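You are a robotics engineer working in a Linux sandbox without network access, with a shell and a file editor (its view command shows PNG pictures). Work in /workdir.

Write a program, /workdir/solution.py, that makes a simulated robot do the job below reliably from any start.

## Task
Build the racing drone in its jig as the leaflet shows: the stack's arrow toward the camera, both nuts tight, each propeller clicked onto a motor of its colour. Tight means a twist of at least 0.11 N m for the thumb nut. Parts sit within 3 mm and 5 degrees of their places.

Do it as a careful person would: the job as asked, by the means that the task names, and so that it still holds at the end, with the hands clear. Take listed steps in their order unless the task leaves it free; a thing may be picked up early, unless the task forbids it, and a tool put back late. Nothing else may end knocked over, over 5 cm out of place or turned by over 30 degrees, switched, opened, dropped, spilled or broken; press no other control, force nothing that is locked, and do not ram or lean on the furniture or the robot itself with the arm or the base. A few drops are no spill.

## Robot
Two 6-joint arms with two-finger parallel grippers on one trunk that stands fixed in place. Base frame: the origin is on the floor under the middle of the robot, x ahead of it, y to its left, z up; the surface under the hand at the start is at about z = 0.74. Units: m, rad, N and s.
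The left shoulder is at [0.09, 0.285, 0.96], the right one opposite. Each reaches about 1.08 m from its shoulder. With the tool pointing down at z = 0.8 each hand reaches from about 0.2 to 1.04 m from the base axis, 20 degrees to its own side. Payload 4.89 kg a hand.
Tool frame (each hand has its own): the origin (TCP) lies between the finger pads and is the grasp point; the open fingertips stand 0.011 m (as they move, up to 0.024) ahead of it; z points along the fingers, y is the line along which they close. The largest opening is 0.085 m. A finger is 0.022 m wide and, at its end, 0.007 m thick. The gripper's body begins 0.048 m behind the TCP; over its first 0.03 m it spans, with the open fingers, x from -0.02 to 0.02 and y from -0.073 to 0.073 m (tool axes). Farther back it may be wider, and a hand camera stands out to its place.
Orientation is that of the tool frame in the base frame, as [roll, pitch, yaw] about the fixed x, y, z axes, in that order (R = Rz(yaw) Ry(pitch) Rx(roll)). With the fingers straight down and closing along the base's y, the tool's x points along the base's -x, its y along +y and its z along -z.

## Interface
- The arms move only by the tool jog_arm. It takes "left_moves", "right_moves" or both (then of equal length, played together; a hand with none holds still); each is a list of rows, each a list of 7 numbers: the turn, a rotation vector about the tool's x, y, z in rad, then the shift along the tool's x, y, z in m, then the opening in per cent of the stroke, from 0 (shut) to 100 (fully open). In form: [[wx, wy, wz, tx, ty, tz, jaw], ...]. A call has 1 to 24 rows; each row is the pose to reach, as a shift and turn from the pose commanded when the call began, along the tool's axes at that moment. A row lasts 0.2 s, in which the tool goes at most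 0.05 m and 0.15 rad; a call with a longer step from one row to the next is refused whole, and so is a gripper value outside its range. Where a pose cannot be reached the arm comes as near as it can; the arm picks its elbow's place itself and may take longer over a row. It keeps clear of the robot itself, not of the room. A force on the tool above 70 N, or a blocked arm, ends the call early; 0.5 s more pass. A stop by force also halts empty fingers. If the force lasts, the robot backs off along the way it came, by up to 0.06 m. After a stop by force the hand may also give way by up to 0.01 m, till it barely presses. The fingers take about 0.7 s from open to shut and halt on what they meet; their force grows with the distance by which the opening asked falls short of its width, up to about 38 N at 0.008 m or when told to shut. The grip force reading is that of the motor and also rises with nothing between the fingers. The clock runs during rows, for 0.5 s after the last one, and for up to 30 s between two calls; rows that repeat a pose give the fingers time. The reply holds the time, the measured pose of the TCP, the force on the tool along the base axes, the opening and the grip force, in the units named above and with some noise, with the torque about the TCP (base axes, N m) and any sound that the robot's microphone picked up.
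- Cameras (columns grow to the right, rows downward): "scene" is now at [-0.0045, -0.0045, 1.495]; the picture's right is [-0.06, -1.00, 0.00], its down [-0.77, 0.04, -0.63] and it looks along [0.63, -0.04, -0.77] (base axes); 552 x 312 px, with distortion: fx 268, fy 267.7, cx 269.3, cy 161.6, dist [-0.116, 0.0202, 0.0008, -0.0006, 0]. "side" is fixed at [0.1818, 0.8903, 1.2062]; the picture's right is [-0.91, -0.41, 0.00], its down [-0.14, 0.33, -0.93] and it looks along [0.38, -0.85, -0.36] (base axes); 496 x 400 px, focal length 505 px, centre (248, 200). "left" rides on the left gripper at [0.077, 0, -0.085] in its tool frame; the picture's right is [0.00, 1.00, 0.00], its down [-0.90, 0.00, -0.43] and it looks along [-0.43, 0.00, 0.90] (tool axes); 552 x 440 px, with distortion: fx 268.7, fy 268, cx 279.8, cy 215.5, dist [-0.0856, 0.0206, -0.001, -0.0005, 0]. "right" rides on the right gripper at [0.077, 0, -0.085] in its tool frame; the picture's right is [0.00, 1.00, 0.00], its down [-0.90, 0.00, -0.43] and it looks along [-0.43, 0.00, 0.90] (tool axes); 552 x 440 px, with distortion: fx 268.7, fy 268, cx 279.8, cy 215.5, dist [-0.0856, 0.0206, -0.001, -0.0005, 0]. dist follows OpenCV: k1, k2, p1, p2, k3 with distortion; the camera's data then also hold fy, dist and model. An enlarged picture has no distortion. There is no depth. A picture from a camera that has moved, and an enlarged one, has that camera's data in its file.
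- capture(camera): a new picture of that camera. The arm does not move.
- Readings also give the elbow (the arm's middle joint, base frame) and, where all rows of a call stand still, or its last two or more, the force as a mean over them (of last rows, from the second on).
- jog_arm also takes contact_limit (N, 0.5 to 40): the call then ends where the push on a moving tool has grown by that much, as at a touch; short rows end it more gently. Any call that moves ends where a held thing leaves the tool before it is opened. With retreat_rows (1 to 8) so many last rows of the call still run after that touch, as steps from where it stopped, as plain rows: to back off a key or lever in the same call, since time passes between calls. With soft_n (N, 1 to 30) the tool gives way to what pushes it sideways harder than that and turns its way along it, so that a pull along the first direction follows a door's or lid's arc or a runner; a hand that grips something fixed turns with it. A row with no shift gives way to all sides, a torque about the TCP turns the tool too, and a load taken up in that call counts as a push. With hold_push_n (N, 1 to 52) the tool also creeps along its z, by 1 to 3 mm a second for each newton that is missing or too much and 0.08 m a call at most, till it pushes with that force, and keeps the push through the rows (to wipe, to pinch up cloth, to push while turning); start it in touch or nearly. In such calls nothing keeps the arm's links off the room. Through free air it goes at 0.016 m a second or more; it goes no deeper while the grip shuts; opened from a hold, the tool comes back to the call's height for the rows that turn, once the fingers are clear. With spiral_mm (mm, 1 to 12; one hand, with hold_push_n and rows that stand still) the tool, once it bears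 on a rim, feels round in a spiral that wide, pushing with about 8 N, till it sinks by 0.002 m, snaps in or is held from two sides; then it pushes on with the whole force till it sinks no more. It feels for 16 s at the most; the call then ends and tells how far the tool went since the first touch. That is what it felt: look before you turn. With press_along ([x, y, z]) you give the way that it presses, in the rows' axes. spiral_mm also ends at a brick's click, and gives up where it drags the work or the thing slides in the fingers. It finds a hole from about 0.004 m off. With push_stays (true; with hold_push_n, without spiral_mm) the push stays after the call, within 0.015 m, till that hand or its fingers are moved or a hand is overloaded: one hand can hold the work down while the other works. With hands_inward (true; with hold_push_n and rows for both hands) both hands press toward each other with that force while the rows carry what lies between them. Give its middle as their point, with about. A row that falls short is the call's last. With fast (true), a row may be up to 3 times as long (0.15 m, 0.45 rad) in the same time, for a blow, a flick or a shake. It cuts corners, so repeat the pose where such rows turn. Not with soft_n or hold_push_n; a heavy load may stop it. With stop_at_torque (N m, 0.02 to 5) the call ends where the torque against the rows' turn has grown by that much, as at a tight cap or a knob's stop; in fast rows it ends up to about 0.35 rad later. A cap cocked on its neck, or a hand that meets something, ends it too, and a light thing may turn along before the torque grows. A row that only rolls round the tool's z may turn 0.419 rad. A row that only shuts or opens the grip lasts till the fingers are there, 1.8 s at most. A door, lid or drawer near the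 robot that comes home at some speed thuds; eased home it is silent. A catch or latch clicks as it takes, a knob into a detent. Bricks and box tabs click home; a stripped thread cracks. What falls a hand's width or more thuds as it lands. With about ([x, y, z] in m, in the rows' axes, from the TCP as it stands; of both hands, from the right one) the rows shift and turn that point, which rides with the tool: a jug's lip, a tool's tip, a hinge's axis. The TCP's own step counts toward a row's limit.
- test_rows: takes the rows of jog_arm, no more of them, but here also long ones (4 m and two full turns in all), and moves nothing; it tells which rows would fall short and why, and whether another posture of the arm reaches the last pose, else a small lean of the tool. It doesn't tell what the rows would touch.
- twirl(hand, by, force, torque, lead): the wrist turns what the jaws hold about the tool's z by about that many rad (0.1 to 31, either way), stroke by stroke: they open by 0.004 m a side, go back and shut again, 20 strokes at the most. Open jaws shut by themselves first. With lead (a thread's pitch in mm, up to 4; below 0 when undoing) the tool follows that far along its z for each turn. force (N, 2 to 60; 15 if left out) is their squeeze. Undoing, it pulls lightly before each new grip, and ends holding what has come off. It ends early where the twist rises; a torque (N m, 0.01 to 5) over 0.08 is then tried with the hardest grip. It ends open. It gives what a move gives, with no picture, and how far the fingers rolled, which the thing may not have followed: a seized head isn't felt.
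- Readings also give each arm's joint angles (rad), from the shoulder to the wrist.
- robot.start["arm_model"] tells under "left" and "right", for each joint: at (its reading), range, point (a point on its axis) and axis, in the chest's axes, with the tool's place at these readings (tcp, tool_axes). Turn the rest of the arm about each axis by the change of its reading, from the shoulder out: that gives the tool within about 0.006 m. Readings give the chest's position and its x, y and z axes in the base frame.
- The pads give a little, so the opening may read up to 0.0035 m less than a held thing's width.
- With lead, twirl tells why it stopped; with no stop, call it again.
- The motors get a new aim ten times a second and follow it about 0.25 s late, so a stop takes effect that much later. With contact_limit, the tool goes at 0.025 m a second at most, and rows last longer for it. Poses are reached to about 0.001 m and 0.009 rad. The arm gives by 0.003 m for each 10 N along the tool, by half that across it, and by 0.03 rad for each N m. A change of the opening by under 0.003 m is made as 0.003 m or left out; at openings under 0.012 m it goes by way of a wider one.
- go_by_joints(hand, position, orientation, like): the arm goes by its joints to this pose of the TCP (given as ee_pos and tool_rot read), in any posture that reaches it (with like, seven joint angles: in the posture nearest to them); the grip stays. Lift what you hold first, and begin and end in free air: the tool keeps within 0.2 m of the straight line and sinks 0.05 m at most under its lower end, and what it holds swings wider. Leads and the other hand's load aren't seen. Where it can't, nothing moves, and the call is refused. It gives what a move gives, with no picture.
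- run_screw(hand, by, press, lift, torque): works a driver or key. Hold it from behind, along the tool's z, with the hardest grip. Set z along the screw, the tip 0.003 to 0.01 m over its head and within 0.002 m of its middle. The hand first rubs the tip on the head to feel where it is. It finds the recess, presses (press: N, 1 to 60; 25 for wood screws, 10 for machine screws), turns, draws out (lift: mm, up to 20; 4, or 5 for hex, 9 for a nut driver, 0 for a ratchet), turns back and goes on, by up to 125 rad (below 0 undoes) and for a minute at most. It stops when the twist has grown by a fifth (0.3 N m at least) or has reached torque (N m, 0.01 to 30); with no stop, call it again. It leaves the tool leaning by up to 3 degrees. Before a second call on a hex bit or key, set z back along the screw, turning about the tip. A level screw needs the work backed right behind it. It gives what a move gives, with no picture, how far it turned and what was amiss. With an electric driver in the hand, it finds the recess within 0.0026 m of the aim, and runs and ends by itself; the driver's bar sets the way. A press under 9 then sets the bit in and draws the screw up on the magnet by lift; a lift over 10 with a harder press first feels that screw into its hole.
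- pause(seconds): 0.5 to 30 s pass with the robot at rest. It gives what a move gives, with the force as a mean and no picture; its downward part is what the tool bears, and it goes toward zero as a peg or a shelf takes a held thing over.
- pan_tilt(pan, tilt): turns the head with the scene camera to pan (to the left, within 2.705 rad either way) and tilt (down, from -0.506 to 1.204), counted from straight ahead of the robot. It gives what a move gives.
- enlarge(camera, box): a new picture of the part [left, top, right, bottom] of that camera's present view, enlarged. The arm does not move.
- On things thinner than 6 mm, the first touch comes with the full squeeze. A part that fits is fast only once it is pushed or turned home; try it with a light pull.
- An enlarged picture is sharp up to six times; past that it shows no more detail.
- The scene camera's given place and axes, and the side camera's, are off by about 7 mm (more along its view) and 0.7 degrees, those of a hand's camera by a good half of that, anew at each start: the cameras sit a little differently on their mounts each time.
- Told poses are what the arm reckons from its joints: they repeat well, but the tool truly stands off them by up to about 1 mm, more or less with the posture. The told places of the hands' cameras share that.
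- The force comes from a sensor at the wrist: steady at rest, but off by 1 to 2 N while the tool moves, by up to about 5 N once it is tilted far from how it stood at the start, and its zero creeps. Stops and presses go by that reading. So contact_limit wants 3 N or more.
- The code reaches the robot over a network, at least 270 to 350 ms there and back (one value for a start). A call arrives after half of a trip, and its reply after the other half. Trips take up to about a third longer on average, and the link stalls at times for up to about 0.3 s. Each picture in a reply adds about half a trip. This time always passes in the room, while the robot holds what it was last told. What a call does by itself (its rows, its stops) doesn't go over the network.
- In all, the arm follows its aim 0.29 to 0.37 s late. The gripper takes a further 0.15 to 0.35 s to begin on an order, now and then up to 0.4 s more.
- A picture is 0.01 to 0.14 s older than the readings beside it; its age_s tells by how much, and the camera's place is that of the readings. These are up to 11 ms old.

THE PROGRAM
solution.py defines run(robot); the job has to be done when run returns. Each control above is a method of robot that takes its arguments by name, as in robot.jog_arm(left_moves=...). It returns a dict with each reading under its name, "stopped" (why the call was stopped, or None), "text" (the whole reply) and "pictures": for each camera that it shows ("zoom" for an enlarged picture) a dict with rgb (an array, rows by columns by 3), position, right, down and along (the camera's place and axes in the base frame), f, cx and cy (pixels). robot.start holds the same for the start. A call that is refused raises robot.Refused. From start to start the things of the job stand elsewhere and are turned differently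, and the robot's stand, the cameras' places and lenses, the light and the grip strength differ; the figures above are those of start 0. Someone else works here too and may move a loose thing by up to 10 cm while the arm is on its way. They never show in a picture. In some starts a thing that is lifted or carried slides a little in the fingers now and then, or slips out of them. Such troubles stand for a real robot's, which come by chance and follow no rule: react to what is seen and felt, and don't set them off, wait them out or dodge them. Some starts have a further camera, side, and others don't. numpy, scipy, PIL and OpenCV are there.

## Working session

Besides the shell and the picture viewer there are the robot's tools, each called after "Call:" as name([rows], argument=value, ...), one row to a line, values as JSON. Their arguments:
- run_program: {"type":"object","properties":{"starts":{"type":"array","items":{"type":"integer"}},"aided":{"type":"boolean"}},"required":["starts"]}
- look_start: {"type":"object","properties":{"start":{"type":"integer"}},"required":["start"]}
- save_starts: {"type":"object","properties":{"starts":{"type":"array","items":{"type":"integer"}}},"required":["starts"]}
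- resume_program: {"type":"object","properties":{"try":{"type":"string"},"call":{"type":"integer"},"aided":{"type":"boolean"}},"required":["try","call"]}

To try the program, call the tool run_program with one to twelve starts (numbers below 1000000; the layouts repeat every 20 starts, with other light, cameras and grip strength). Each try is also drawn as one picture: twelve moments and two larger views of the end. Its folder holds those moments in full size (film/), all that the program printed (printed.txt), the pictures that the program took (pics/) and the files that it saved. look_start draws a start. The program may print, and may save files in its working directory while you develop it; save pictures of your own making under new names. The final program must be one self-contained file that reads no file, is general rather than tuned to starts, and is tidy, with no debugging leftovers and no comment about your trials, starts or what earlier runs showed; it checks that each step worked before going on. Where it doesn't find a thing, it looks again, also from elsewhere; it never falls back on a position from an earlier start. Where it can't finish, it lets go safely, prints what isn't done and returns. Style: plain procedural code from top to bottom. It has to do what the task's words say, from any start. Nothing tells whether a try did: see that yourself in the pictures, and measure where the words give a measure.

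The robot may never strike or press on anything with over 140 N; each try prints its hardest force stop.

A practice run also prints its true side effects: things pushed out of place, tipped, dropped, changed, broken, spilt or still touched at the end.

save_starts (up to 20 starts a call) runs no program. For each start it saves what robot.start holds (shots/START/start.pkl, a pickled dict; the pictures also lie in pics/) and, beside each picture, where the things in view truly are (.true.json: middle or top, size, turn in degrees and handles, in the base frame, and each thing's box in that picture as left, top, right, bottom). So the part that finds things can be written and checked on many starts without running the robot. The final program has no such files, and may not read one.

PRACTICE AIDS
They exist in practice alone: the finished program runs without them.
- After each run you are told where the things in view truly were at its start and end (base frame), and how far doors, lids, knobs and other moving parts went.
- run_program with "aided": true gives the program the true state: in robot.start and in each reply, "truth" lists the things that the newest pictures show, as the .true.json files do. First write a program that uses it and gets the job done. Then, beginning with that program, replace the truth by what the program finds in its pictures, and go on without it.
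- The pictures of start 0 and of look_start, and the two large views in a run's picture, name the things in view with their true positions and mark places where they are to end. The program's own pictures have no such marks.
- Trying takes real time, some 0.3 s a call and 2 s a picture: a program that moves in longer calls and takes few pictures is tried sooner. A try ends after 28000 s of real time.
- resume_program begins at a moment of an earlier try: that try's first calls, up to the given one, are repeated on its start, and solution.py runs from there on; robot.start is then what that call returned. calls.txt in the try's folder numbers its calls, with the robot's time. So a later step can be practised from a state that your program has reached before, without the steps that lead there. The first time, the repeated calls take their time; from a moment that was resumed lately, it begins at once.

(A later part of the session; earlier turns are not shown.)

```bash
cd /workdir/dev; cat seek.py pick.py
```

```text
from setup import *
# ---------------------------------------------------------------- finding a loose part again

SURE_SCORE = 0.78


def watch_pose(world, hand, target, yaw, aside=0.0):
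    """An upright tool pose, with this yaw if it can be had, from which the target shows in front of the fingers."""
    options = []
    for change in np.radians(np.arange(-160, 181, 20)):
        for back in (0, 0.015, 0.03, 0.05, 0.07, 0.09):
            T = tool_pose(*target[:2], cruising_height(world, hand), yaw + change) @ shift(-back, aside)
            if abs(wrist_angle(hand, T)) < WRIST_RANGE:
                options.append((abs(change) + 20 * abs(back - 0.03) + 150 * max(0, crowding(hand, T) - 0.01), T))
    for _, T in sorted(options, key=lambda option: option[0]):
        if leaflet_room(world, apply(T, hand_points(0.07)[::5])) > 0.01:
            return T
    return tool_pose(target[0] - 0.04, target[1] + aside, cruising_height(world, hand) + 0.03, 0)


def look_twice(world, hand, target, yaw, points=None):
    """Two views of the target, from places a little to either side."""
    views = []
    for aside in (0.03, -0.03):
        travel(world, hand, watch_pose(world, hand, target, yaw, aside))
        views.append(look(world, hand, points, 15 * MM))
    return views


def solid_blockers(world, part):
    """What may hide a loose part: the jig and all that is built in it."""
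    return obstacles(world)[:1] + [(other["model"]["solids"], other["T"]) for other in world["parts"]
                                   if other["placed"] and other is not part]


def track(world, part, view):
    """Update the pose of a part that still lies as it did; returns whether it does."""
    T, share = measure(part["model"], turned(part["T"], (0, -0.04, 0.04)), [view], 5 * MM,
                       (2e-3, 2e-3, 0.05, 0.005, 0.005, 0.1 * MM), solid_blockers(world, part))
    score = np.sqrt(share * colour_score(part["model"], T, view))
    print("track", part["kind"], round(score, 2), round(share, 2), untwist(T).round(4))  # dev
    if score > SURE_SCORE:
        part["T"] = T
    return score > SURE_SCORE


def hunches(world, part, views, area, rises):
    """Rough poses at which the part's colours show in all the views, best first, without those of parts like it."""
    kinds = (part["kind"], part["kind"].replace("arm", "propeller"))
    twins = [point for other in lying_parts(world) if other["kind"] in kinds and other is not part and other["sure"]
             for point in apply(other["T"], other["model"]["spots"][0][1])]
    found = []
    for height in rises:
        for T in candidates(part["model"], views[0], table_level(world) + height, area, least=0.3):
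            pixel = project(views[0], core_of(part, T))
            scale = views[0]["K"][0, 0] / np.linalg.norm(core_of(part, T) - views[0]["T"][:3, 3])
            if all(np.linalg.norm(project(views[0], twin) - pixel) > 9 * MM * scale for twin in twins):
                found.append((np.mean([colour_score(part["model"], T, view) for view in views]), T))
    return distinct(part, [T for _, T in sorted(found, key=lambda item: -item[0])], 0.014)


def pose_score(part, T, share, views):
    """How sure a fit is. Of a part that has fallen over, only the main colour counts."""
    model = part["model"] if tilt_of(T) < 0.6 else {"spots": part["model"]["spots"][:1]}
    return np.sqrt(share * np.mean([colour_score(model, T, view) for view in views])) - 0.03 * (tilt_of(T) > 0.6)


def fit_freely(world, part, hunch, views):
    """Try every way in which the part may lie near this rough pose; returns (score, pose) pairs."""
    model, blockers, fits = part["model"], solid_blockers(world, part), []
    to_core, eye = shift(*np.multiply(part["core"], -MM)), views[0]["T"][:3, 3]
    slack = (0.1, 0.1, 0.1, 0.005, 0.005, 0.005)
    yaws = YAWS[::2] if part["sort"] in ("camera", "nut", "stack") else np.arange(-0.4, 0.41, 0.05)
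    for lie in lies_of(part):
        starts = [flat(*core_of(part, hunch), yaw_of(hunch) + yaw) @ lie @ to_core for yaw in yaws]
        for T in search(model, starts, views[:1], 8 * MM, 1.6 * MM, blockers, keep=2):
            centre = core_of(part, T)
            starts = [shift(*centre + (eye - centre) * rise / (eye - centre)[2]) @ turn(roll, pitch) @ shift(*-centre) @ T
                      for rise in np.arange(-9, 10, 3) * MM for roll in (0, -0.16, 0.16) for pitch in (0, -0.16, 0.16)]
            fits += [refine(model, S, views, slack, blockers=blockers)
                     for S in search(model, starts, views, 3 * MM, 1.5 * MM, blockers, keep=2)]
    best = [refine(model, T, views, slack, blockers=blockers) for T, _ in sorted(fits, key=lambda fit: -fit[1])[:3]]
    return [(pose_score(part, T, share, views), T) for T, share in best]


def locate(world, part, views, target):
    """Update the part's pose from two views of the target's surroundings; returns whether it shows there."""
    fits = []
    for hunch in hunches(world, part, views, around(target, 0.09), np.arange(0, 0.06, 0.008))[:3]:
        fits += fit_freely(world, part, hunch, views)
        if max(score for score, _ in fits) > 0.86:
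            break
    score, T = max(fits, key=lambda fit: fit[0], default=(0, None))
    print("locate", part["kind"], sorted(round(float(s), 2) for s, _ in fits)[-4:], T is None or untwist(T).round(4))  # dev
    if score < 0.7:
        return False
    if tilt_of(T) < (0.4 if part["sort"] == "nut" else 0.03):
        T = flat(*T[:3, 3], yaw_of(T))
    height = lowest_of(part, T) - table_level(world)
    if height < 2 * MM:
        sight = np.mean([view["T"][:3, 3] for view in views], axis=0) - core_of(part, T)
        T = shift(*-height * sight / sight[2]) @ T
    part["T"], part["sure"] = T, True
    return True


def middle_of(part):
    points = outline(part, part["T"])
    return (points.min(0) + points.max(0)) / 2


def seek(world, part):
    """Look for a part that is not where it was: first round that place, then over the whole bench."""
    places = [(name, place) for place in SWEEP for name in world["hands"]]
    if part["T"] is not None:
        x, y, _ = apply(inv(world["jig"]), middle_of(part))
        name = "left" if y > 0 else "right"
        near = [(name, (min(x + dx, 0.15), abs(y) + dy)) for dx, dy in ((0, 0), (0.1, 0.06), (-0.07, -0.06))]
        places = near + sorted(places, key=lambda item: item[0] != name)
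    tried = []
    for name, place in places:
        hand = use(world, name)
        view = sweep(world, hand, [place])[0]
        for T in hunches(world, part, [view], seen_area(world, view, table_level(world)), (0.003, 0.018))[:3]:
            target = middle_of({**part, "T": T})
            if colour_score(part["model"], T, view) > 0.5 and sum(np.linalg.norm(target - old) < 0.03 for old in tried) < 2:
                yaw = 1.5 * hand["side"] * any(np.linalg.norm(target - old) < 0.03 for old in tried)
                tried.append(target)
                if locate(world, part, look_twice(world, hand, target, yaw), target):
                    return
    raise Unfinished(f"the {part['kind']} was not found")
from seek import *
# ---------------------------------------------------------------- picking a part up

DETOUR = 6


def nearby(world, part, T):
    """The obstacles that the hand may meet while it handles the part at this pose."""
    things = obstacles(world, part)
    return things[:2] + [thing for thing in things[2:] if np.linalg.norm(thing[1][:2, 3] - T[:2, 3]) < 0.25]


def floor_at(z):
    return [np.array([[0.0, 0.0, 1.0, 0.0]])], shift(z=z)


def reach_cost(world, hand, tool):
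    """How awkward this tool pose is for the hand."""
    if abs(wrist_angle(hand, tool)) > WRIST_RANGE:
        return np.inf
    across = max(0, 0.05 - hand["side"] * (tool[1, 3] - world["jig"][1, 3]))
    return 0.1 * abs(wrist_angle(hand, tool)) + 15 * across + 60 * crowding(hand, tool)


def seat_cost(world, hand, part, tool, width):
    """How awkward it is to let go of the part at this tool pose."""
    if abs(wrist_angle(hand, tool)) > WRIST_RANGE:
        return np.inf
    room = clearance(apply(tool, hand_points(width + 5 * MM)), nearby(world, part, tool))
    return 0.3 * abs(wrist_angle(hand, tool)) + 8 * ramp(room, 2 * MM, -2 * MM) + 60 * crowding(hand, tool)


def sunk_in(tool, width, floors):
    """By how much the fingers have to be drawn back to clear these floors."""
    return np.clip(0.5 * MM - clearance(apply(tool, hand_points(width)), floors), 0, 5 * MM) / abs(tool[2, 2])


def finger_room(tool, width, things):
    """What it costs to put the fingers round something this wide, and the best gap to leave at each side."""
    room, gap = max((min(clearance(apply(tool, hand_points(width + 2 * gap)), things), gap), gap)
                    for gap in (5 * MM, 3.5 * MM, 2 * MM))
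    return 6 * ramp(room, 3 * MM, 0) + 10 * ramp(room, 0, -8 * MM), gap


def by_cost(plans, key="cost"):
    return sorted((plan for plan in plans if plan["cost"] < np.inf), key=lambda plan: plan[key])


def plan_grasps(world, part, seat):
    """Ways to take the part so that it can be set on its seat, best first."""
    things, plans = nearby(world, part, part["T"]), []
    for x, yaw, lean, tip, width, liking in part["grips"]:
        width, lean = width * MM, np.radians(lean)
        grasp = (flat(x * MM, 0, (tip + 10 * abs(np.sin(lean))) * MM, np.radians(yaw)) @ turn(y=lean)
                 @ DOWN @ shift(z=-fingertip(width)))
        tool = part["T"] @ grasp
        sunk = sunk_in(tool, width, [floor_at(table_level(world)), things[0]]) if tip < 0 else 0
        cramp, gap = finger_room(tool @ shift(z=-sunk), width, things[1:] if sunk else things)
        for name, hand in world["hands"].items():
            strain = cramp + reach_cost(world, hand, tool)
            cost = strain + liking + 3 * (sunk > 1.5 * MM) + min(
                seat_cost(world, hand, part, T @ grasp, width) for T in alike(part, seat)[::part["copies"] // 4 or 1])
            plans.append({"cost": cost, "strain": strain, "hand": name, "grasp": grasp, "width": width, "gap": gap, "tip": tip})
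    return by_cost(plans)


def workable(tool):
    """Whether the hand, with its camera, can work at the table while it leans like this."""
    return tool[2, 2] < -0.55 and abs(tool[2, 1]) < 0.3 and -0.65 < tool[2, 0] < 0.83


def plan_pinches(world, part):
    """Ways to take the part with a leaning hand so that it can be set down elsewhere, as near to upright as may be."""
    things, floor, plans = nearby(world, part, part["T"]), floor_at(lowest_of(part, part["T"])), []
    for place, angles, width, depth in part["pinches"]:
        width = width * MM
        for side in turned(shift(*np.multiply(place, MM)) @ turn(*np.radians(angles)), (0, np.pi)):
            for lean in np.radians(np.arange(0, 360, 7.5)):
                grasp = side @ turn(y=lean) @ shift(z=depth * MM - fingertip(width))
                lies = [lie for lie in lies_of(part) if workable(lie @ grasp)]
                if lies and workable(part["T"] @ grasp):
                    sunk = sunk_in(part["T"] @ grasp, width, [floor])
                    grasp, lie = grasp @ shift(z=-sunk), min(lies, key=tilt_of)
                    tool = part["T"] @ grasp
                    cramp, gap = finger_room(tool, width, things)
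                    cost = DETOUR + 0.6 * cramp + 0.4 * sunk / MM + 5 * tilt_of(lie) + 2 + tool[2, 2] + (lie @ grasp)[2, 2]
                    for name, hand in world["hands"].items():
                        strain = cost + reach_cost(world, hand, tool)
                        plans.append({"cost": strain, "strain": strain, "hand": name, "grasp": grasp, "width": width,
                                      "gap": gap, "tip": 2, "lie": lie})
    return plans


def ways_to_take(world, part, seat):
    """All plans in the order of their liking. Those with a lie are detours by way of a free place on the table."""
    plans = plan_grasps(world, part, seat) if tilt_of(part["T"]) < 0.5 else []
    yield from (plan for plan in plans if plan["strain"] < DETOUR)
    yield from by_cost([plan for plan in plans if plan["strain"] >= DETOUR] + plan_pinches(world, part), "strain")


def choose_grasp(world, part, seat, misses):
    """The best way to take the part that an arm can reach, or after repeated misses the next one."""
    reached = []
    for plan in ways_to_take(world, part, seat):
        if reaches(use(world, plan["hand"]), part["T"] @ plan["grasp"]):
            reached.append(plan)
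            if len(reached) > misses // 2:
                break
    if not reached:
        raise Unfinished(f"the {part['kind']} can't be reached as it lies")
    return reached[-1]


def take(world, hand, part, plan):
    """Lower the open fingers round the part and shut them; returns whether they hold it."""
    tool, opening = part["T"] @ plan["grasp"], plan["width"] + 2 * plan["gap"]
    top = max(outline(part, part["T"])[:, 2].max() + 4 * MM, table_level(world) + LOOSE_HEIGHT)
    over = tool @ shift(z=(top - apply(tool, hand_points(opening))[:, 2].min()) / tool[2, 2])
    set_opening(hand, opening)
    print("take", part["kind"], plan["hand"], "cost", round(plan["cost"], 1), "gap", plan["gap"], untwist(plan["grasp"] @ DOWN).round(3), tool[:3, 3])  # dev
    if travel(world, hand, over):
        return False
    touched = go(hand, shift(*0.7 * (over[:3, 3] - hand["pose"][:3, 3])) @ tool, step=4 * MM, contact_limit=4)
    print("touched", round((inv(hand["pose"]) @ tool)[2, 3] * 1000, 1), hand["force"]) if touched else 0  # dev
    if touched and (inv(hand["pose"]) @ tool)[2, 3] > max(1, 3 - plan["tip"]) * MM:
        return False
    if touched and plan["tip"] < 0 and not world.get("noPush"):
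        set_opening(hand, 0)
        jog(hand, [hand["aim"]] * 2, hold_push_n=2)
    else:
        if touched:
            go(hand, hand["aim"] @ shift(z=fingertip(opening) - fingertip(plan["width"]) - 0.5 * MM))
        grip(hand, 0)
    if all(abs(hand["opening"] + 1.5 * MM - width) > 4 * MM for width in [plan["width"]] + [way[4] * MM for way in part["grips"]]):
        print("missed", hand["opening"])  # dev
        return False
    hand["held"], hand["in hand"] = part, inv(shift(z=hand["pose"][2, 3] - tool[2, 3]) @ tool) @ part["T"]
    return True


def lift(hand, height):
    """Draw the held part straight up; returns whether it came freely."""
    return not go(hand, shift(z=height) @ hand["aim"], step=5 * MM, contact_limit=12) and hand["held"] is not None


def let_go(world, hand):
    """Open a little if the fingers are shut on something, and rise clear."""
    if hand["held"]:
        give_up_hold(hand, hand["pose"])
    if hand["jaw"] == 0 and hand["opening"] > 2 * MM:
        grip(hand, hand["opening"] + 6.5 * MM)
    rise(world, hand)


def measure_in_hand(world, hand, fresh=False):
    """Look how the held part sits in the fingers; returns whether it shows there.

    A part that has just been taken may sit a little off along the pads. Later it may have slid and pivoted.
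    """
    part = hand["held"]
    view = look(world, hand, outline(part, hand["pose"] @ hand["in hand"]))
    now, pads = view["tool"] @ hand["in hand"], view["tool"] @ shift(z=fingertip(hand["opening"]) - 3 * MM)
    slid = [pads @ twist((0, pitch, 0, 0, 0, sink)) @ inv(pads) @ now
            for pitch in np.arange(-0.2, 0.21, 0.025) for sink in np.arange(-1, 5.1, 0.75) * MM]
    along, down = (3 * MM, 0.05 * MM) if fresh else (0.05 * MM, 2 * MM)
    fits = [measure(part["model"], [now], [view], 5 * MM * fresh, (0.005, 0.005, 0.01, along, 2 * MM, down)),
            measure(part["model"], [now] + slid, [view], 0, (0.01, 0.02, 0.01, 0.05 * MM, 2 * MM, 2 * MM)),
            measure(part["model"], [now] + slid[::4], [view], 5 * MM, (0.02, 0.05, 0.03, 3 * MM, 2 * MM, MM))]
    T, share = fits[np.argmax([fit[1] - doubt for fit, doubt in zip(fits, (0, 0.08, 0.12))])]
    print("in hand", [round(float(fit[1]), 2) for fit in fits], round(share, 2), (untwist(inv(now) @ T) * 1000).round(1), "open", hand["opening"])  # dev
    if share > 0.35:
        hand["in hand"] = inv(view["tool"]) @ T
    return share > 0.35


def put_aside(world, hand, lie=np.eye(4)):
    """Set the held part down on a free piece of the table, lying this way."""
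    part, tool = hand["held"], lie @ inv(hand["in hand"])
    tool = turn(z=yaw_of(hand["aim"] @ DOWN) - yaw_of(tool @ DOWN)) @ tool
    body = moving_points(hand)
    low = apply(tool, body)[:, 2].min()
    foot = body[apply(tool, body)[:, 2] < low + LOOSE_HEIGHT][::3]
    taken = np.vstack([outline(other, other["T"]) for other in lying_parts(world)] + world["stands"]
                      + [apply(world["jig"], JIG["edges"][:, :3])])
    farthest, options = 0.16 if tilt_of(lie) < 0.5 else 0.02, []
    for x in np.arange(-0.16, 0.11, 0.02):
        for y in np.arange(0.16, 0.43, 0.02):
            for yaw in np.radians((0, 45, -45, 90, -90)):
                T = flat(*apply(world["jig"], (x, hand["side"] * y, -JIG_THICKNESS - low)), yaw) @ tool
                spread = apply(inv(world["jig"]) @ T, foot)[:, 0]
                within_reach = not crowding(hand, T) and not crowding(hand, shift(*T[:3, 3] - (0.02, 0, 0)))
                if within_reach and abs(wrist_angle(hand, T)) < WRIST_RANGE - 0.3 and -0.2 < spread.min() and spread.max() < farthest:
                    room = min(cdist(apply(T, foot)[:, :2], taken[::2, :2]).min(), leaflet_room(world, apply(T, body)), 0.035)
                    options.append((room - 0.03 * np.linalg.norm(T[:2, 3] - hand["aim"][:2, 3]) - 0.002 * abs(yaw), T))
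    room, goal = max(options, key=lambda option: option[0])
    print("aside", part["kind"], round(room, 3), untwist(goal @ DOWN).round(3))  # dev
    if not travel(world, hand, shift(z=0.02) @ goal) and hand["held"]:
        go(hand, shift(z=-4 * MM) @ goal, step=1.5 * MM, contact_limit=3)
    let_go(world, hand)


def watch(world, hand, part, yaw):
    """Look at the part just before taking it; returns whether it lies about as it was thought to."""
    expected = middle_of(part)
    if part["sort"] != "mid plate" and tilt_of(part["T"]) < 0.5:
        travel(world, hand, watch_pose(world, hand, expected, yaw))
        if track(world, part, look(world, hand)):
            return True
    part["sure"] = locate(world, part, look_twice(world, hand, expected, yaw), expected)
    return part["sure"] and np.linalg.norm(middle_of(part) - expected) < 0.02


def pick(world, part, seat):
    """Find the part, take it and lift it. Returns the hand that holds it."""
    misses = 0
    for _ in range(12):
        if not part["sure"]:
            seek(world, part)
        plan = choose_grasp(world, part, seat, misses)
        hand = use(world, plan["hand"])
        set_opening(hand, plan["width"] + 2 * plan["gap"])
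        if not watch(world, hand, part, yaw_of(part["T"] @ plan["grasp"] @ DOWN)):
            continue
        plan = choose_grasp(world, part, seat, misses)
        hand = use(world, plan["hand"])
        if "lie" in plan:
            if take(world, hand, part, plan) and lift(hand, 0.018):
                put_aside(world, hand, plan["lie"])
                continue
        else:
            if part["sort"] == "nut":
                spin = turn(z=yaw_of(plan["grasp"] @ DOWN))
                part["T"], plan["grasp"] = part["T"] @ spin, inv(spin) @ plan["grasp"]
            if take(world, hand, part, plan) and measure_in_hand(world, hand, fresh=True) and lift(hand, 0.018):
                return hand
        let_go(world, hand)
        part["sure"] = False
        misses += 1
    raise Unfinished(f"the {part['kind']} could not be picked up")
```

```bash
cd /workdir/dev; cat job.py; cat x_fall.py; cat t9.py; cat rp.py data.py lg.sh pics.py; nproc; free -g
```

```text
from pick import *
# ---------------------------------------------------------------- setting it on its seat

NUT_TORQUE = 0.16
NUT_PITCH = 0.8


def measure_anchors(world, anchors, views, blockers):
    """Measure the parts that a seat belongs to, each from where the one before it turned out to be."""
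    moved = np.eye(4)
    for anchor in anchors:
        first = anchor is anchors[0]
        swings = (0, -0.015, 0.015, -0.03, 0.03) if anchor["sort"] == "arm" else (0,)
        slack = (2e-3, 2e-3, 0.01, 2 * MM, 2 * MM, 0.05 * MM) if first else (1e-3, 1e-3, 3e-3, 0.5 * MM, 0.5 * MM, 0.05 * MM)
        T, share = measure(anchor["model"], turned(moved @ anchor["T"], swings), views, (3 if first else 0.8) * MM,
                           slack, obstacles(world, anchor)[2:] + blockers)
        print("anchor", anchor["kind"], round(share, 2), (untwist(inv(anchor["T"]) @ T) * 1000).round(1))  # dev
        if share < 0.3 and first:
            return False
        T = T if share >= 0.3 else moved @ anchor["T"]
        T = flat(*T[:2, 3], anchor["T"][2, 3], yaw_of(T))
        moved, anchor["T"] = T @ inv(anchor["T"]), T
    return True


def sight_seat(world, hand, anchors, offset):
    """Bring the held part beside its seat and measure both. Returns the seat, or None if that fails."""
    part = hand["held"]
    offset = min(alike(part, offset),
                 key=lambda T: seat_cost(world, hand, part, anchors[-1]["T"] @ T @ inv(hand["in hand"]), hand["opening"]))
    for x, y in np.multiply(part["sight"], [(1, 1), (1, -1), (1.3, 1.3), (1.3, -1.3)]) * MM:
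        seat = anchors[-1]["T"] @ offset
        tool = seat @ inv(hand["in hand"])
        goal = shift(*holes_of(part, seat).mean(0) - tool[:3, 3]) @ tool @ shift(-x, -y)
        goal = at_height(goal, cruising_height(world, hand))
        if abs(wrist_angle(hand, goal)) > WRIST_RANGE + 0.05 or leaflet_room(world, apply(goal, moving_points(hand))) < 0.01:
            continue
        travel(world, hand, goal)
        if not hand["held"] or not measure_in_hand(world, hand):
            return None
        pins = np.vstack([holes_of(part, seat @ shift(z=z * MM)) for z in (0, part["entry"])])
        view = look(world, hand, pins, 30 * MM)
        if measure_anchors(world, anchors, [view], [(part["model"]["solids"], view["tool"] @ hand["in hand"])]):
            return anchors[-1]["T"] @ offset
    return None


def line_up(world, hand, seat):
    """Hold the part just above its pins, with its holes over them; returns whether that worked."""
    part = hand["held"]
    wanted = seat @ shift(z=(part["entry"] + 3) * MM)
    if travel(world, hand, shift(z=5 * MM) @ wanted @ inv(hand["in hand"])):
        return False
    go(hand, wanted @ inv(hand["in hand"]), step=2 * MM, contact_limit=4)
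    if not hand["held"] or not measure_in_hand(world, hand):
        return False
    for allowed in np.arange(0.35, 1.2, 0.15) * MM:
        now = hand["pose"] @ hand["in hand"]
        askew = wrap(yaw_of(now) - yaw_of(wanted))
        if part["sort"] == "nut":
            wanted, askew = wanted @ turn(z=askew), 0
        miss = np.linalg.norm((holes_of(part, now) - holes_of(part, wanted))[:, :2], axis=1).max()
        print("miss", ((holes_of(part, now) - holes_of(part, wanted)) * 1000).round(2).tolist(), "tilt", round(tilt_of(now), 3))  # dev
        if miss < allowed and max(tilt_of(now), abs(askew)) < 0.015:
            break
        change = untwist(inv(hand["pose"]) @ wanted @ inv(hand["in hand"]))
        go(hand, hand["aim"] @ twist(change * (0.7 if miss < MM and tilt_of(now) < 0.02 else 1)), step=4 * MM)
    return hand["held"] is not None


def wiggle(hand, radius, unloaded):
    """Circle the held part a little under a light push, then give way to what pushes it sideways."""
    centre = hand["aim"]
    circle = [shift(radius * np.cos(a), radius * np.sin(a)) @ centre for a in np.arange(9) * np.pi / 4]
    jog(hand, circle + [centre], hold_push_n=3, press_along=[*map(float, -centre[2, :3])])
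    push = hand["force"] - unloaded
    print("wiggled", hand["pose"][:3, 3], push.round(1))  # dev
    go(hand, shift(*push[:2] * 0.15 * MM, 1.6 * MM) @ hand["aim"])


def lower(hand, seat):
    """Feel the held part down its pins; returns whether it got down."""
    part, unloaded = hand["held"], hand["force"]
    height = holes_of(part, hand["pose"] @ hand["in hand"])[:, 2].mean() - seat[2, 3]
    floor, lowest = hand["pose"][2, 3] - height, hand["aim"][2, 3] - height - 0.8 * MM
    for radius in (0, 0.8 * MM, 1.4 * MM, 2 * MM):
        if radius:
            wiggle(hand, radius, unloaded)
        go(hand, at_height(hand["aim"], lowest), step=1.2 * MM, contact_limit=4)
        print("lowered to", round((hand["pose"][2, 3] - floor) * 1000, 1), (hand["force"] - unloaded).round(1), "open", hand["opening"])  # dev
        if not hand["held"] or hand["pose"][2, 3] - floor < (part["rest"] + 0.8) * MM:
            break
    return hand["held"] is not None and hand["pose"][2, 3] - floor < (part["rest"] + 2.5) * MM


def set_down(world, hand, anchors, offset):
    """Put the held part on its seat and keep hold of it. If that fails, the hand ends empty."""
    part = hand["held"]
    for _ in range(3):
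        seat = sight_seat(world, hand, anchors, offset)
        if seat is None or not line_up(world, hand, seat):
            break
        clear = hand["aim"][2, 3] + 3 * MM
        if lower(hand, seat):
            return True
        if not hand["held"] or not lift(hand, clear - hand["aim"][2, 3]):
            let_go(world, hand)
            return False
    if hand["held"]:
        put_aside(world, hand)
    else:
        let_go(world, hand)
    return False


def tighten(hand):
    """Run the nut between the fingers down its stud; returns whether it came tight."""
    jog(hand, [hand["aim"]] * 2, hold_push_n=8, spiral_mm=3)
    if not hand["held"]:
        return False
    give_up_hold(hand, hand["pose"])
    for _ in range(6):
        reply = hand["robot"].twirl(hand=hand["name"], by=31, force=15, torque=NUT_TORQUE, lead=NUT_PITCH)
        take_readings(hand, reply)
        hand["aim"] = hand["pose"]
        set_opening(hand, hand["opening"])
        print("twirl", hand["pose"][:3, 3], hand["opening"], hand["force"])  # dev
        if reply["stopped"]:
            return "torque asked" in reply["stopped"]
    return False


def press(world, hand, part, forces):
    """Press on the part with the shut fingertips, with one force after the other until something clicks."""
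    crown = apply(part["T"], np.multiply(part["crown"], MM))
    top = tool_pose(*crown + (0, 0, fingertip(0)), yaw_of(hand["aim"] @ DOWN))
    grip(hand, 0)
    if not travel(world, hand, shift(z=5 * MM) @ top) and go(hand, shift(z=-7 * MM) @ top, step=1.5 * MM, contact_limit=4):
        for force in forces:
            jog(hand, [hand["aim"]] * 7, hold_push_n=force)
            print("pressed", force, round((hand["pose"][2, 3] - top[2, 3]) * 1000, 1), hand["force"], hand["clicked"])  # dev
            if hand["clicked"]:
                break
    rise(world, hand)


def gap_on_pins(part, seat):
    """How high the part stands over its seat; infinite if it is not on its pins."""
    for T in alike(part, seat):
        off = holes_of(part, part["T"]) - holes_of(part, T)
        if np.linalg.norm(off[:, :2], axis=1).max() < (6 if part["sort"] == "nut" else 2.5) * MM:
            return off[:, 2].max() if off[:, 2].max() < part["entry"] * MM else np.inf
    return np.inf


def inspect(world, hand, part, anchors, offset):
    """Look from two sides how the part sits on its seat."""
    views = look_twice(world, hand, middle_of(part), yaw_of(hand["aim"] @ DOWN), outline(part, part["T"]))
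    measure_anchors(world, anchors, views, [])
    seat = min(alike(part, anchors[-1]["T"] @ offset), key=lambda T: abs(wrap(yaw_of(T) - yaw_of(part["T"]))))
    starts = [seat @ flat(0, 0, z * MM, yaw) for z in (0, 3, 6) for yaw in (0, -0.025, 0.025)]
    T, share = measure(part["model"], starts, views, 2 * MM, (0.03, 0.03, 0.03, 3 * MM, 3 * MM, 3 * MM), obstacles(world, part)[2:])
    print("seated?", part["kind"], round(share, 2), ((holes_of(part, T) - holes_of(part, seat)) * 1000).round(1).tolist(), untwist(inv(seat) @ T)[:3].round(3))  # dev
    part["sure"] = share > 0.35 and gap_on_pins({**part, "T": T}, seat) < np.inf
    if part["sure"]:
        part["T"] = T


def make_fast(world, hand, part, anchors, offset):
    """Fasten or let go of the part that is on its pins, and see how it sits."""
    if part["sort"] == "nut" and hand["held"]:
        part["fastened"] = tighten(hand)
    let_go(world, hand)
    if part["sort"] == "propeller":
        press(world, hand, part, (20, 30, 40, 50))
        part["sure"] = part["fastened"] = hand["clicked"]
        part["T"] = flat(*(anchors[-1]["T"] @ offset)[:3, 3], yaw_of(part["T"]))
        return
    inspect(world, hand, part, anchors, offset)
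    if part["sure"] and part["sort"] != "nut" and gap_on_pins(part, anchors[-1]["T"] @ offset) > 1.6 * MM:
        press(world, hand, part, (6,))
        inspect(world, hand, part, anchors, offset)


def clear_seat(world, part, seat):
    """Put aside the loose parts that lie where this one is to go."""
    way = np.vstack([outline(part, shift(z=z * MM) @ seat) for z in (0, 10, 20)])
    for other in lying_parts(world):
        margin = (12 if other["sort"] == "mid plate" else 2) * MM
        if other is not part and not other["placed"] and clearance(way, [(other["model"]["solids"], other["T"])]) < margin:
            put_aside(world, pick(world, other, other["T"]))


def fit(world, kind, anchors, offset):
    """One step of the leaflet: a part of this kind goes to this offset from the last of the anchors."""
    seat = anchors[-1]["T"] @ offset
    loose = [part for part in world["parts"] if part["kind"] == kind and not part["placed"]]
    costs = [min([plan["cost"] for plan in plan_grasps(world, part, seat)] + [40]) if part["sure"] else 50 for part in loose]
    part = loose[np.argmin(costs)]
    clear_seat(world, part, seat)
    for _ in range(12):
        if not part["sure"]:
            seek(world, part)
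        seat = anchors[-1]["T"] @ offset
        gap = gap_on_pins(part, seat)
        if gap < 2.5 * MM and (part["fastened"] or part["sort"] not in ("nut", "propeller")):
            part.update(T=flat(*part["T"][:2, 3], seat[2, 3], yaw_of(part["T"])), placed=True)
            print("done:", kind)
            return part
        if gap < np.inf and part["sort"] == "nut":
            plan = plan_grasps(world, part, seat)[0]
            hand = use(world, plan["hand"])
            take(world, hand, part, plan)
        else:
            hand = pick(world, part, seat)
            hand["clicked"] = False
            if not set_down(world, hand, anchors, offset):
                continue
        make_fast(world, hand, part, anchors, offset)
    raise Unfinished(f"the {kind} does not stay on its seat")


def build(world):
    """The leaflet's steps in their order."""
    bottom = world["parts"][0]
    arms = [fit(world, colour + " arm", [bottom], flat(0, 0, 2.9 * MM, np.radians(yaw)))
            for colour, yaw in (("blue", -135), ("red", -45), ("blue", 45), ("red", 135))]
    mid = fit(world, "mid plate", [bottom], shift(z=8.9 * MM))
    fit(world, "stack", [mid], shift(z=2.8 * MM))
    fit(world, "camera", [mid], shift(-59.6 * MM, 0, 2.8 * MM))
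    top = fit(world, "top plate", [mid, bottom], shift(z=37.8 * MM))
    for x in (-40, 40):
        fit(world, "nut", [top, bottom], shift(x * MM, 0, 40.2 * MM))
    for arm in sorted(arms, key=lambda arm: -arm["T"][1, 0] - 0.3 * arm["T"][0, 0]):
        fit(world, arm["kind"].replace("arm", "propeller"), [arm], shift(128 * MM, 0, 25.1 * MM))


def run(robot):
    world = {"hands": {name: new_hand(robot, name) for name in ("left", "right")}, "parts": [], "stands": []}
    try:
        find_bench(world, robot)
        survey(world)
        build(world)
    except (Unfinished, robot.Refused) as reason:
        undone = [part["kind"] for part in world["parts"] if not part["placed"]] or ["all parts"]
        print(f"Not finished: {reason}. Still to fit: {', '.join(undone)}.")
    if "leaflet" in world:
        for hand in world["hands"].values():
            if hand["held"]:
                put_aside(world, hand)
            park(world, hand)

def _run(robot):
    import os
    G = globals()
    world = {"hands": {name: new_hand(robot, name) for name in ("left", "right")}, "parts": [], "stands": []}
    find_bench(world, robot); survey(world)
    key = min(_KEYS, key=lambda s: np.abs(np.subtract(_KEYS[s], [*robot.start["left_ee_pos"], *robot.start["right_ee_pos"]])).sum())
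    print("cwd", os.getcwd(), key)
    part_of = lambda k, i=0: [p for p in world["parts"] if p["kind"] == k][i]
    seat = world["jig"] @ shift(z=0.06)
    if key in (15, 3):
        p = part_of("top plate")
        hand = pick(world, p, seat)
        print("wiggle test"); 
        try: jog(hand, [hand["aim"]], hold_push_n=1, press_along=[0.0, 0.0, 1.0])
        except robot.Refused as e: print("REFUSED", e)
        for i in range(6):
            if hand["held"]: put_aside(world, hand)
            world["noPush"] = i % 2
            print("=== noPush", i % 2)
            hand = pick(world, p, seat)
            measure_in_hand(world, hand)
        put_aside(world, hand)
        return
    tests = {0: [("nut", 0, (90, 0)), ("camera", 0, (0, 90)), ("red arm", 0, (90, 0))],
             6: [("camera", 0, (90, 0)), ("blue arm", 0, (-90, 0)), ("nut", 1, (90, 0))],
             10: [("blue arm", 0, (90, 0)), ("nut", 0, (90, 0)), ("camera", 0, (0, -90))]}[key]
    for kind, i, lie in tests:
        print("=== fall", kind, lie)
        p = part_of(kind, i)
        try:
            keep = G["lies_of"]; G["lies_of"] = lambda part: [turn(*np.radians(lie))]
            plan = by_cost(plan_pinches(world, p))[0]
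            G["lies_of"] = keep
            hand = use(world, plan["hand"])
            watch(world, hand, p, 0)
            if take(world, hand, p, plan) and lift(hand, 0.02): put_aside(world, hand, plan["lie"])
            else: let_go(world, hand); p["sure"] = False
            print("=== now pick")
            hand = pick(world, p, seat)
            measure_in_hand(world, hand)
            put_aside(world, hand)
            p["sure"] = True
        except Unfinished as e: print("UNF", e)
_KEYS = {15: [0.6382, 0.4738, 1.0638, 0.5603, -0.0034, 1.0331], 3: [0.6162, 0.1933, 0.9965, 0.5915, -0.363, 1.0812], 0: [0.5543, 0.3941, 1.0141, 0.5553, -0.0758, 1.0348], 6: [0.609, 0.1477, 1.011, 0.6619, -0.357, 1.0503], 10: [0.551, 0.1029, 1.0687, 0.5891, -0.4001, 1.0476]}
# kinematic smoke test of the whole job with perfect vision
from data import *
import numpy as np, sys, time, subprocess, inspect as insp
import build as B
B.build(['geo','parts','vision','motion','setup','seek','pick','job'],False,'/tmp/sol_final.py')
G={}; exec(open('/tmp/sol_final.py').read(),G); globals().update({k:v for k,v in G.items() if not k.startswith('__')})
np.set_printoptions(precision=3,suppress=True,linewidth=170)
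KIND={'red motor arm':'red arm','blue motor arm':'blue arm','flight stack':'stack','flight camera':'camera','thumb nut':'nut','red racing propeller':'red propeller','blue racing propeller':'blue propeller','mid plate':'mid plate','top plate':'top plate'}
class R:
    class Refused(Exception): pass
    def reply(s,text='',stopped=None):
        d={'stopped':stopped,'text':text}
        for n in ('left','right'):
            d[n+'_ee_pos']=s.P[n][:3,3]; d[n+'_tool_rot']=Rotation.from_matrix(s.P[n][:3,:3]).as_euler('xyz'); d[n+'_opening']=s.O[n]; d[n+'_ft_force']=[0,0,0]
        return d
    def twirl(s,hand,**k): return s.reply('','rose to the torque asked for')
    def jog_arm(s,**k):
        n='left' if 'left_moves' in k else 'right'; rows=k[n+'_moves']; P0=s.P[n]; last=P0; h=s.w['hands'][n]
        st=[f.function for f in insp.stack()[1:7]]
        s.t+=0.2*len(rows)+0.9; s.calls+=1
        for r in rows:
            T=P0@twist(r[:6]); d=untwist(inv(last)@T); assert np.linalg.norm(d[:3])<=0.15 and np.linalg.norm(d[3:])<=0.05,(st,d); last=T
            if 'travel' in st:
                c=clearance(apply(T,moving_points(h)),obstacles(s.w)+[floor_at(0.74)])
                if c<s.worst[0]: s.worst=(c,st[st.index('travel')+1],h['held'] and h['held']['kind'])
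            assert abs(wrist_angle(h,T))<3.1,st
        s.P[n]=last
        if not h['held']: s.O[n]=rows[-1][6]/100*STROKE
        if 'take' in st and rows[-1][6]==0: s.O[n]=[f for f in insp.stack() if f.function=='take'][0].frame.f_locals['plan']['width']-0.001
        if 'press' in st and 'contact_limit' in k: return s.reply('','touch')
        return {**s.reply(),'heard':'snap' if 'press' in st and 'hold_push_n' in k else None}
    def test_rows(s,**k):
        n='left' if 'left_moves' in k else 'right'; rows=k[n+'_moves']; h=s.w['hands'][n]; T=s.P[n]@twist(rows[-1][:6]); assert len(rows)<=24
        bad=crowding(h,T)>0.022 or (h['side']*T[1,3]<-0.22 and T[0,3]<0.36)
        return {n+' hand would fall short':f'row {len(rows)} (x)'} if bad else {}
def mk(s):
    r=R(); r.start=start(s); r.t=0; r.calls=0; r.worst=(1,)
    world = {"hands": {name: new_hand(r, name) for name in ("left", "right")},'parts':[],'stands':[]}
    r.w=world; r.P={n:h['pose'] for n,h in world['hands'].items()}; r.O={n:0.085 for n in r.P}
    find_bench(world,r)
    J=world['jig']; x=round((J[0,3]+0.005-0.027)/0.05)*0.05+0.027; y=round((J[1,3]-0.015)/0.05)*0.05+0.015
    if s==4: x=0.527
    world['leaflet']=shift(x-J[0,3],y-J[1,3])@world['leaflet']; world['jig']=shift(x,y,0.752)
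    world['parts']=[{"kind": "bottom plate", 'sort':'base',"model": BOTTOM, "T": world["jig"], "placed": True}]
    for t in things(s):
        if t['name'] not in KIND: continue
        k=KIND[t['name']]; yaw=np.radians(t['yaw']); z=t['foot_top_z'][0]
        if k=='mid plate': T=flat(*t['centre'][:2],t['centre'][2]-0.0145,yaw+np.pi/2)@shift(0.003)
        elif k=='top plate': T=flat(*t['centre'][:2],z,yaw+np.pi/2)
        elif k=='stack': T=flat(*t['centre'][:2],z,yaw+np.pi/2)
        elif k=='camera': T=flat(*t['centre'][:2],z,yaw+np.pi/2)@shift(0.0047)
        elif 'arm' in k: T=flat(*t['centre'][:2],z,yaw)@shift(-0.0765)
        else: T=flat(*t['centre'][:2],z,yaw)
        world['parts'].append(new_part(k,T))
        if k in STAND_HEIGHTS: world['stands'].append(outline(world['parts'][-1],T))
        if k=='top plate': world['stands']+=[outline(world['parts'][-1],T@shift(y=-np.sign(T[0,1])*y)) for y in (0.045,0.085)]
    return r,world
G['look']=lambda world,hand,*a,**k:{'tool':hand['pose']}
G['track']=G['locate']=G['measure_anchors']=lambda *a,**k:True
G['measure']=lambda m,starts,*a,**k:(starts[0],1.0)
def _seek(w,p): p['sure']=True
G['seek']=_seek
G['print']=lambda *a:None
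out=[]
_take=G['take']
def take2(w,h,p,plan):
    out.append(f"{p['kind'][:3]}:{h['name'][0]}{plan['cost']:.0f}"+(f"g{plan['gap']*1e3:.0f}" if plan['gap']<0.004 else '')+(f"L{np.degrees(tilt_of(plan['lie'])):.0f}" if 'lie' in plan else '')+(f"^{np.degrees(tilt_of(p['T']@plan['grasp']@DOWN)):.0f}" if tilt_of(p['T']@plan['grasp']@DOWN)>0.05 else '')+('S' if abs(plan['width']-0.011)<1e-4 else '')); return _take(w,h,p,plan)
G['take']=take2
_pa=G['put_aside']
def pa(w,h,*a):
    p=h['held']; _pa(w,h,*a); p['T']=shift(z=0.74-outline(p,p['T'])[:,2].min())@p['T']
    p['T']=flat(*p['T'][:3,3],yaw_of(p['T'])) if tilt_of(p['T'])<0.3 else p['T']; out.append(f"aside{apply(inv(w['jig']),middle_of(p))[:2]}c{1e3*clearance(outline(p,p['T']),obstacles(w,p)):.0f}")
G['put_aside']=pa
if __name__=='__main__':
  fall=sys.argv[1]=='f'
  for s in map(int,sys.argv[2:]):
    r,world=mk(s); out.clear(); t0=time.time()
    if fall:
        rng=np.random.default_rng(s)
        for p in world['parts'][1:]:
            if p['lies'] and rng.random()<0.6:
                p['T']=p['T']@lies_of(p)[1+rng.integers(len(p['lies']))]; p['T']=shift(z=0.74-outline(p,p['T'])[:,2].min())@p['T']
    try: G['build'](world)
    except Unfinished as e: out.append(str(e))
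    print(s,' '.join(out),'cpu',round(time.time()-t0),'sim',round(r.t),r.calls,'worst',round(r.worst[0]*1e3),r.worst[1:])
from dbg import *
import importlib.util,sys
def loadlog(run):
    L=pickle.load(open(f'/workdir/runs/{run}/log.pkl','rb'))
    for _,_,rep in L:
        for p in (rep.get('pictures') or {}).values():
            if p['rgb'].ndim<3: p['rgb']=cv2.imdecode(p['rgb'],1)
    return L
class Done(Exception): pass
class Fake:
    class Refused(Exception): pass
    def __init__(s,L): s.L=L; s.start=L[0][2]; s.n=0
    def __getattr__(s,name):
        if name.startswith('__'): raise AttributeError
        def call(**kw):
            s.n+=1
            if s.n>=len(s.L): raise Done('end of log')
            if s.L[s.n][0]!=name: raise Done(f'call {s.n}: {name} vs logged {s.L[s.n][0]}')
            return s.L[s.n][2]
        return call
import pickle,json,glob,numpy as np
def start(s): return pickle.load(open(f'/workdir/shots/{s}/start.pkl','rb'))
def things(s):
    out=[]
    for f in glob.glob(f'/workdir/shots/{s}/pics/*.true.json'):
        for t in json.load(open(f))['things']:
            if not any(o['name']==t['name'] and o['centre']==t['centre'] for o in out): out.append(t)
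    return out
#!/bin/bash
# lg.sh run from to
awk -v a=${2:-0} -v b=${3:-99999} '{ if (match($0,/\[[0-9]+/)) n=substr($0,RSTART+1,RLENGTH-1)+0; if (n>=a && n<=b) print }' /workdir/runs/$1/trace.txt | grep -v "force on the tool changed\|jog_arm: stops so far: [0-9]*, the hardest at [0-9]* N$" | sed 's/  */ /g; s/; the commanded pose is now the measured one//' | cut -c1-${4:-160}
from rp import *
L=loadlog(sys.argv[1]); ims=[]
for n in map(int,sys.argv[3:]):
    while not L[n][2].get('pictures'): n-=1
    im=list(L[n][2]['pictures'].values())[0]['rgb'].copy(); cv2.putText(im,str(n),(4,20),0,0.7,(255,255,0),2); ims.append(im)
save(ims,'/tmp/m1.png',int(sys.argv[2]))
2
               total        used        free      shared  buff/cache   available
Mem:               3           0           3           0           0           3
Swap:              0           0           0
```

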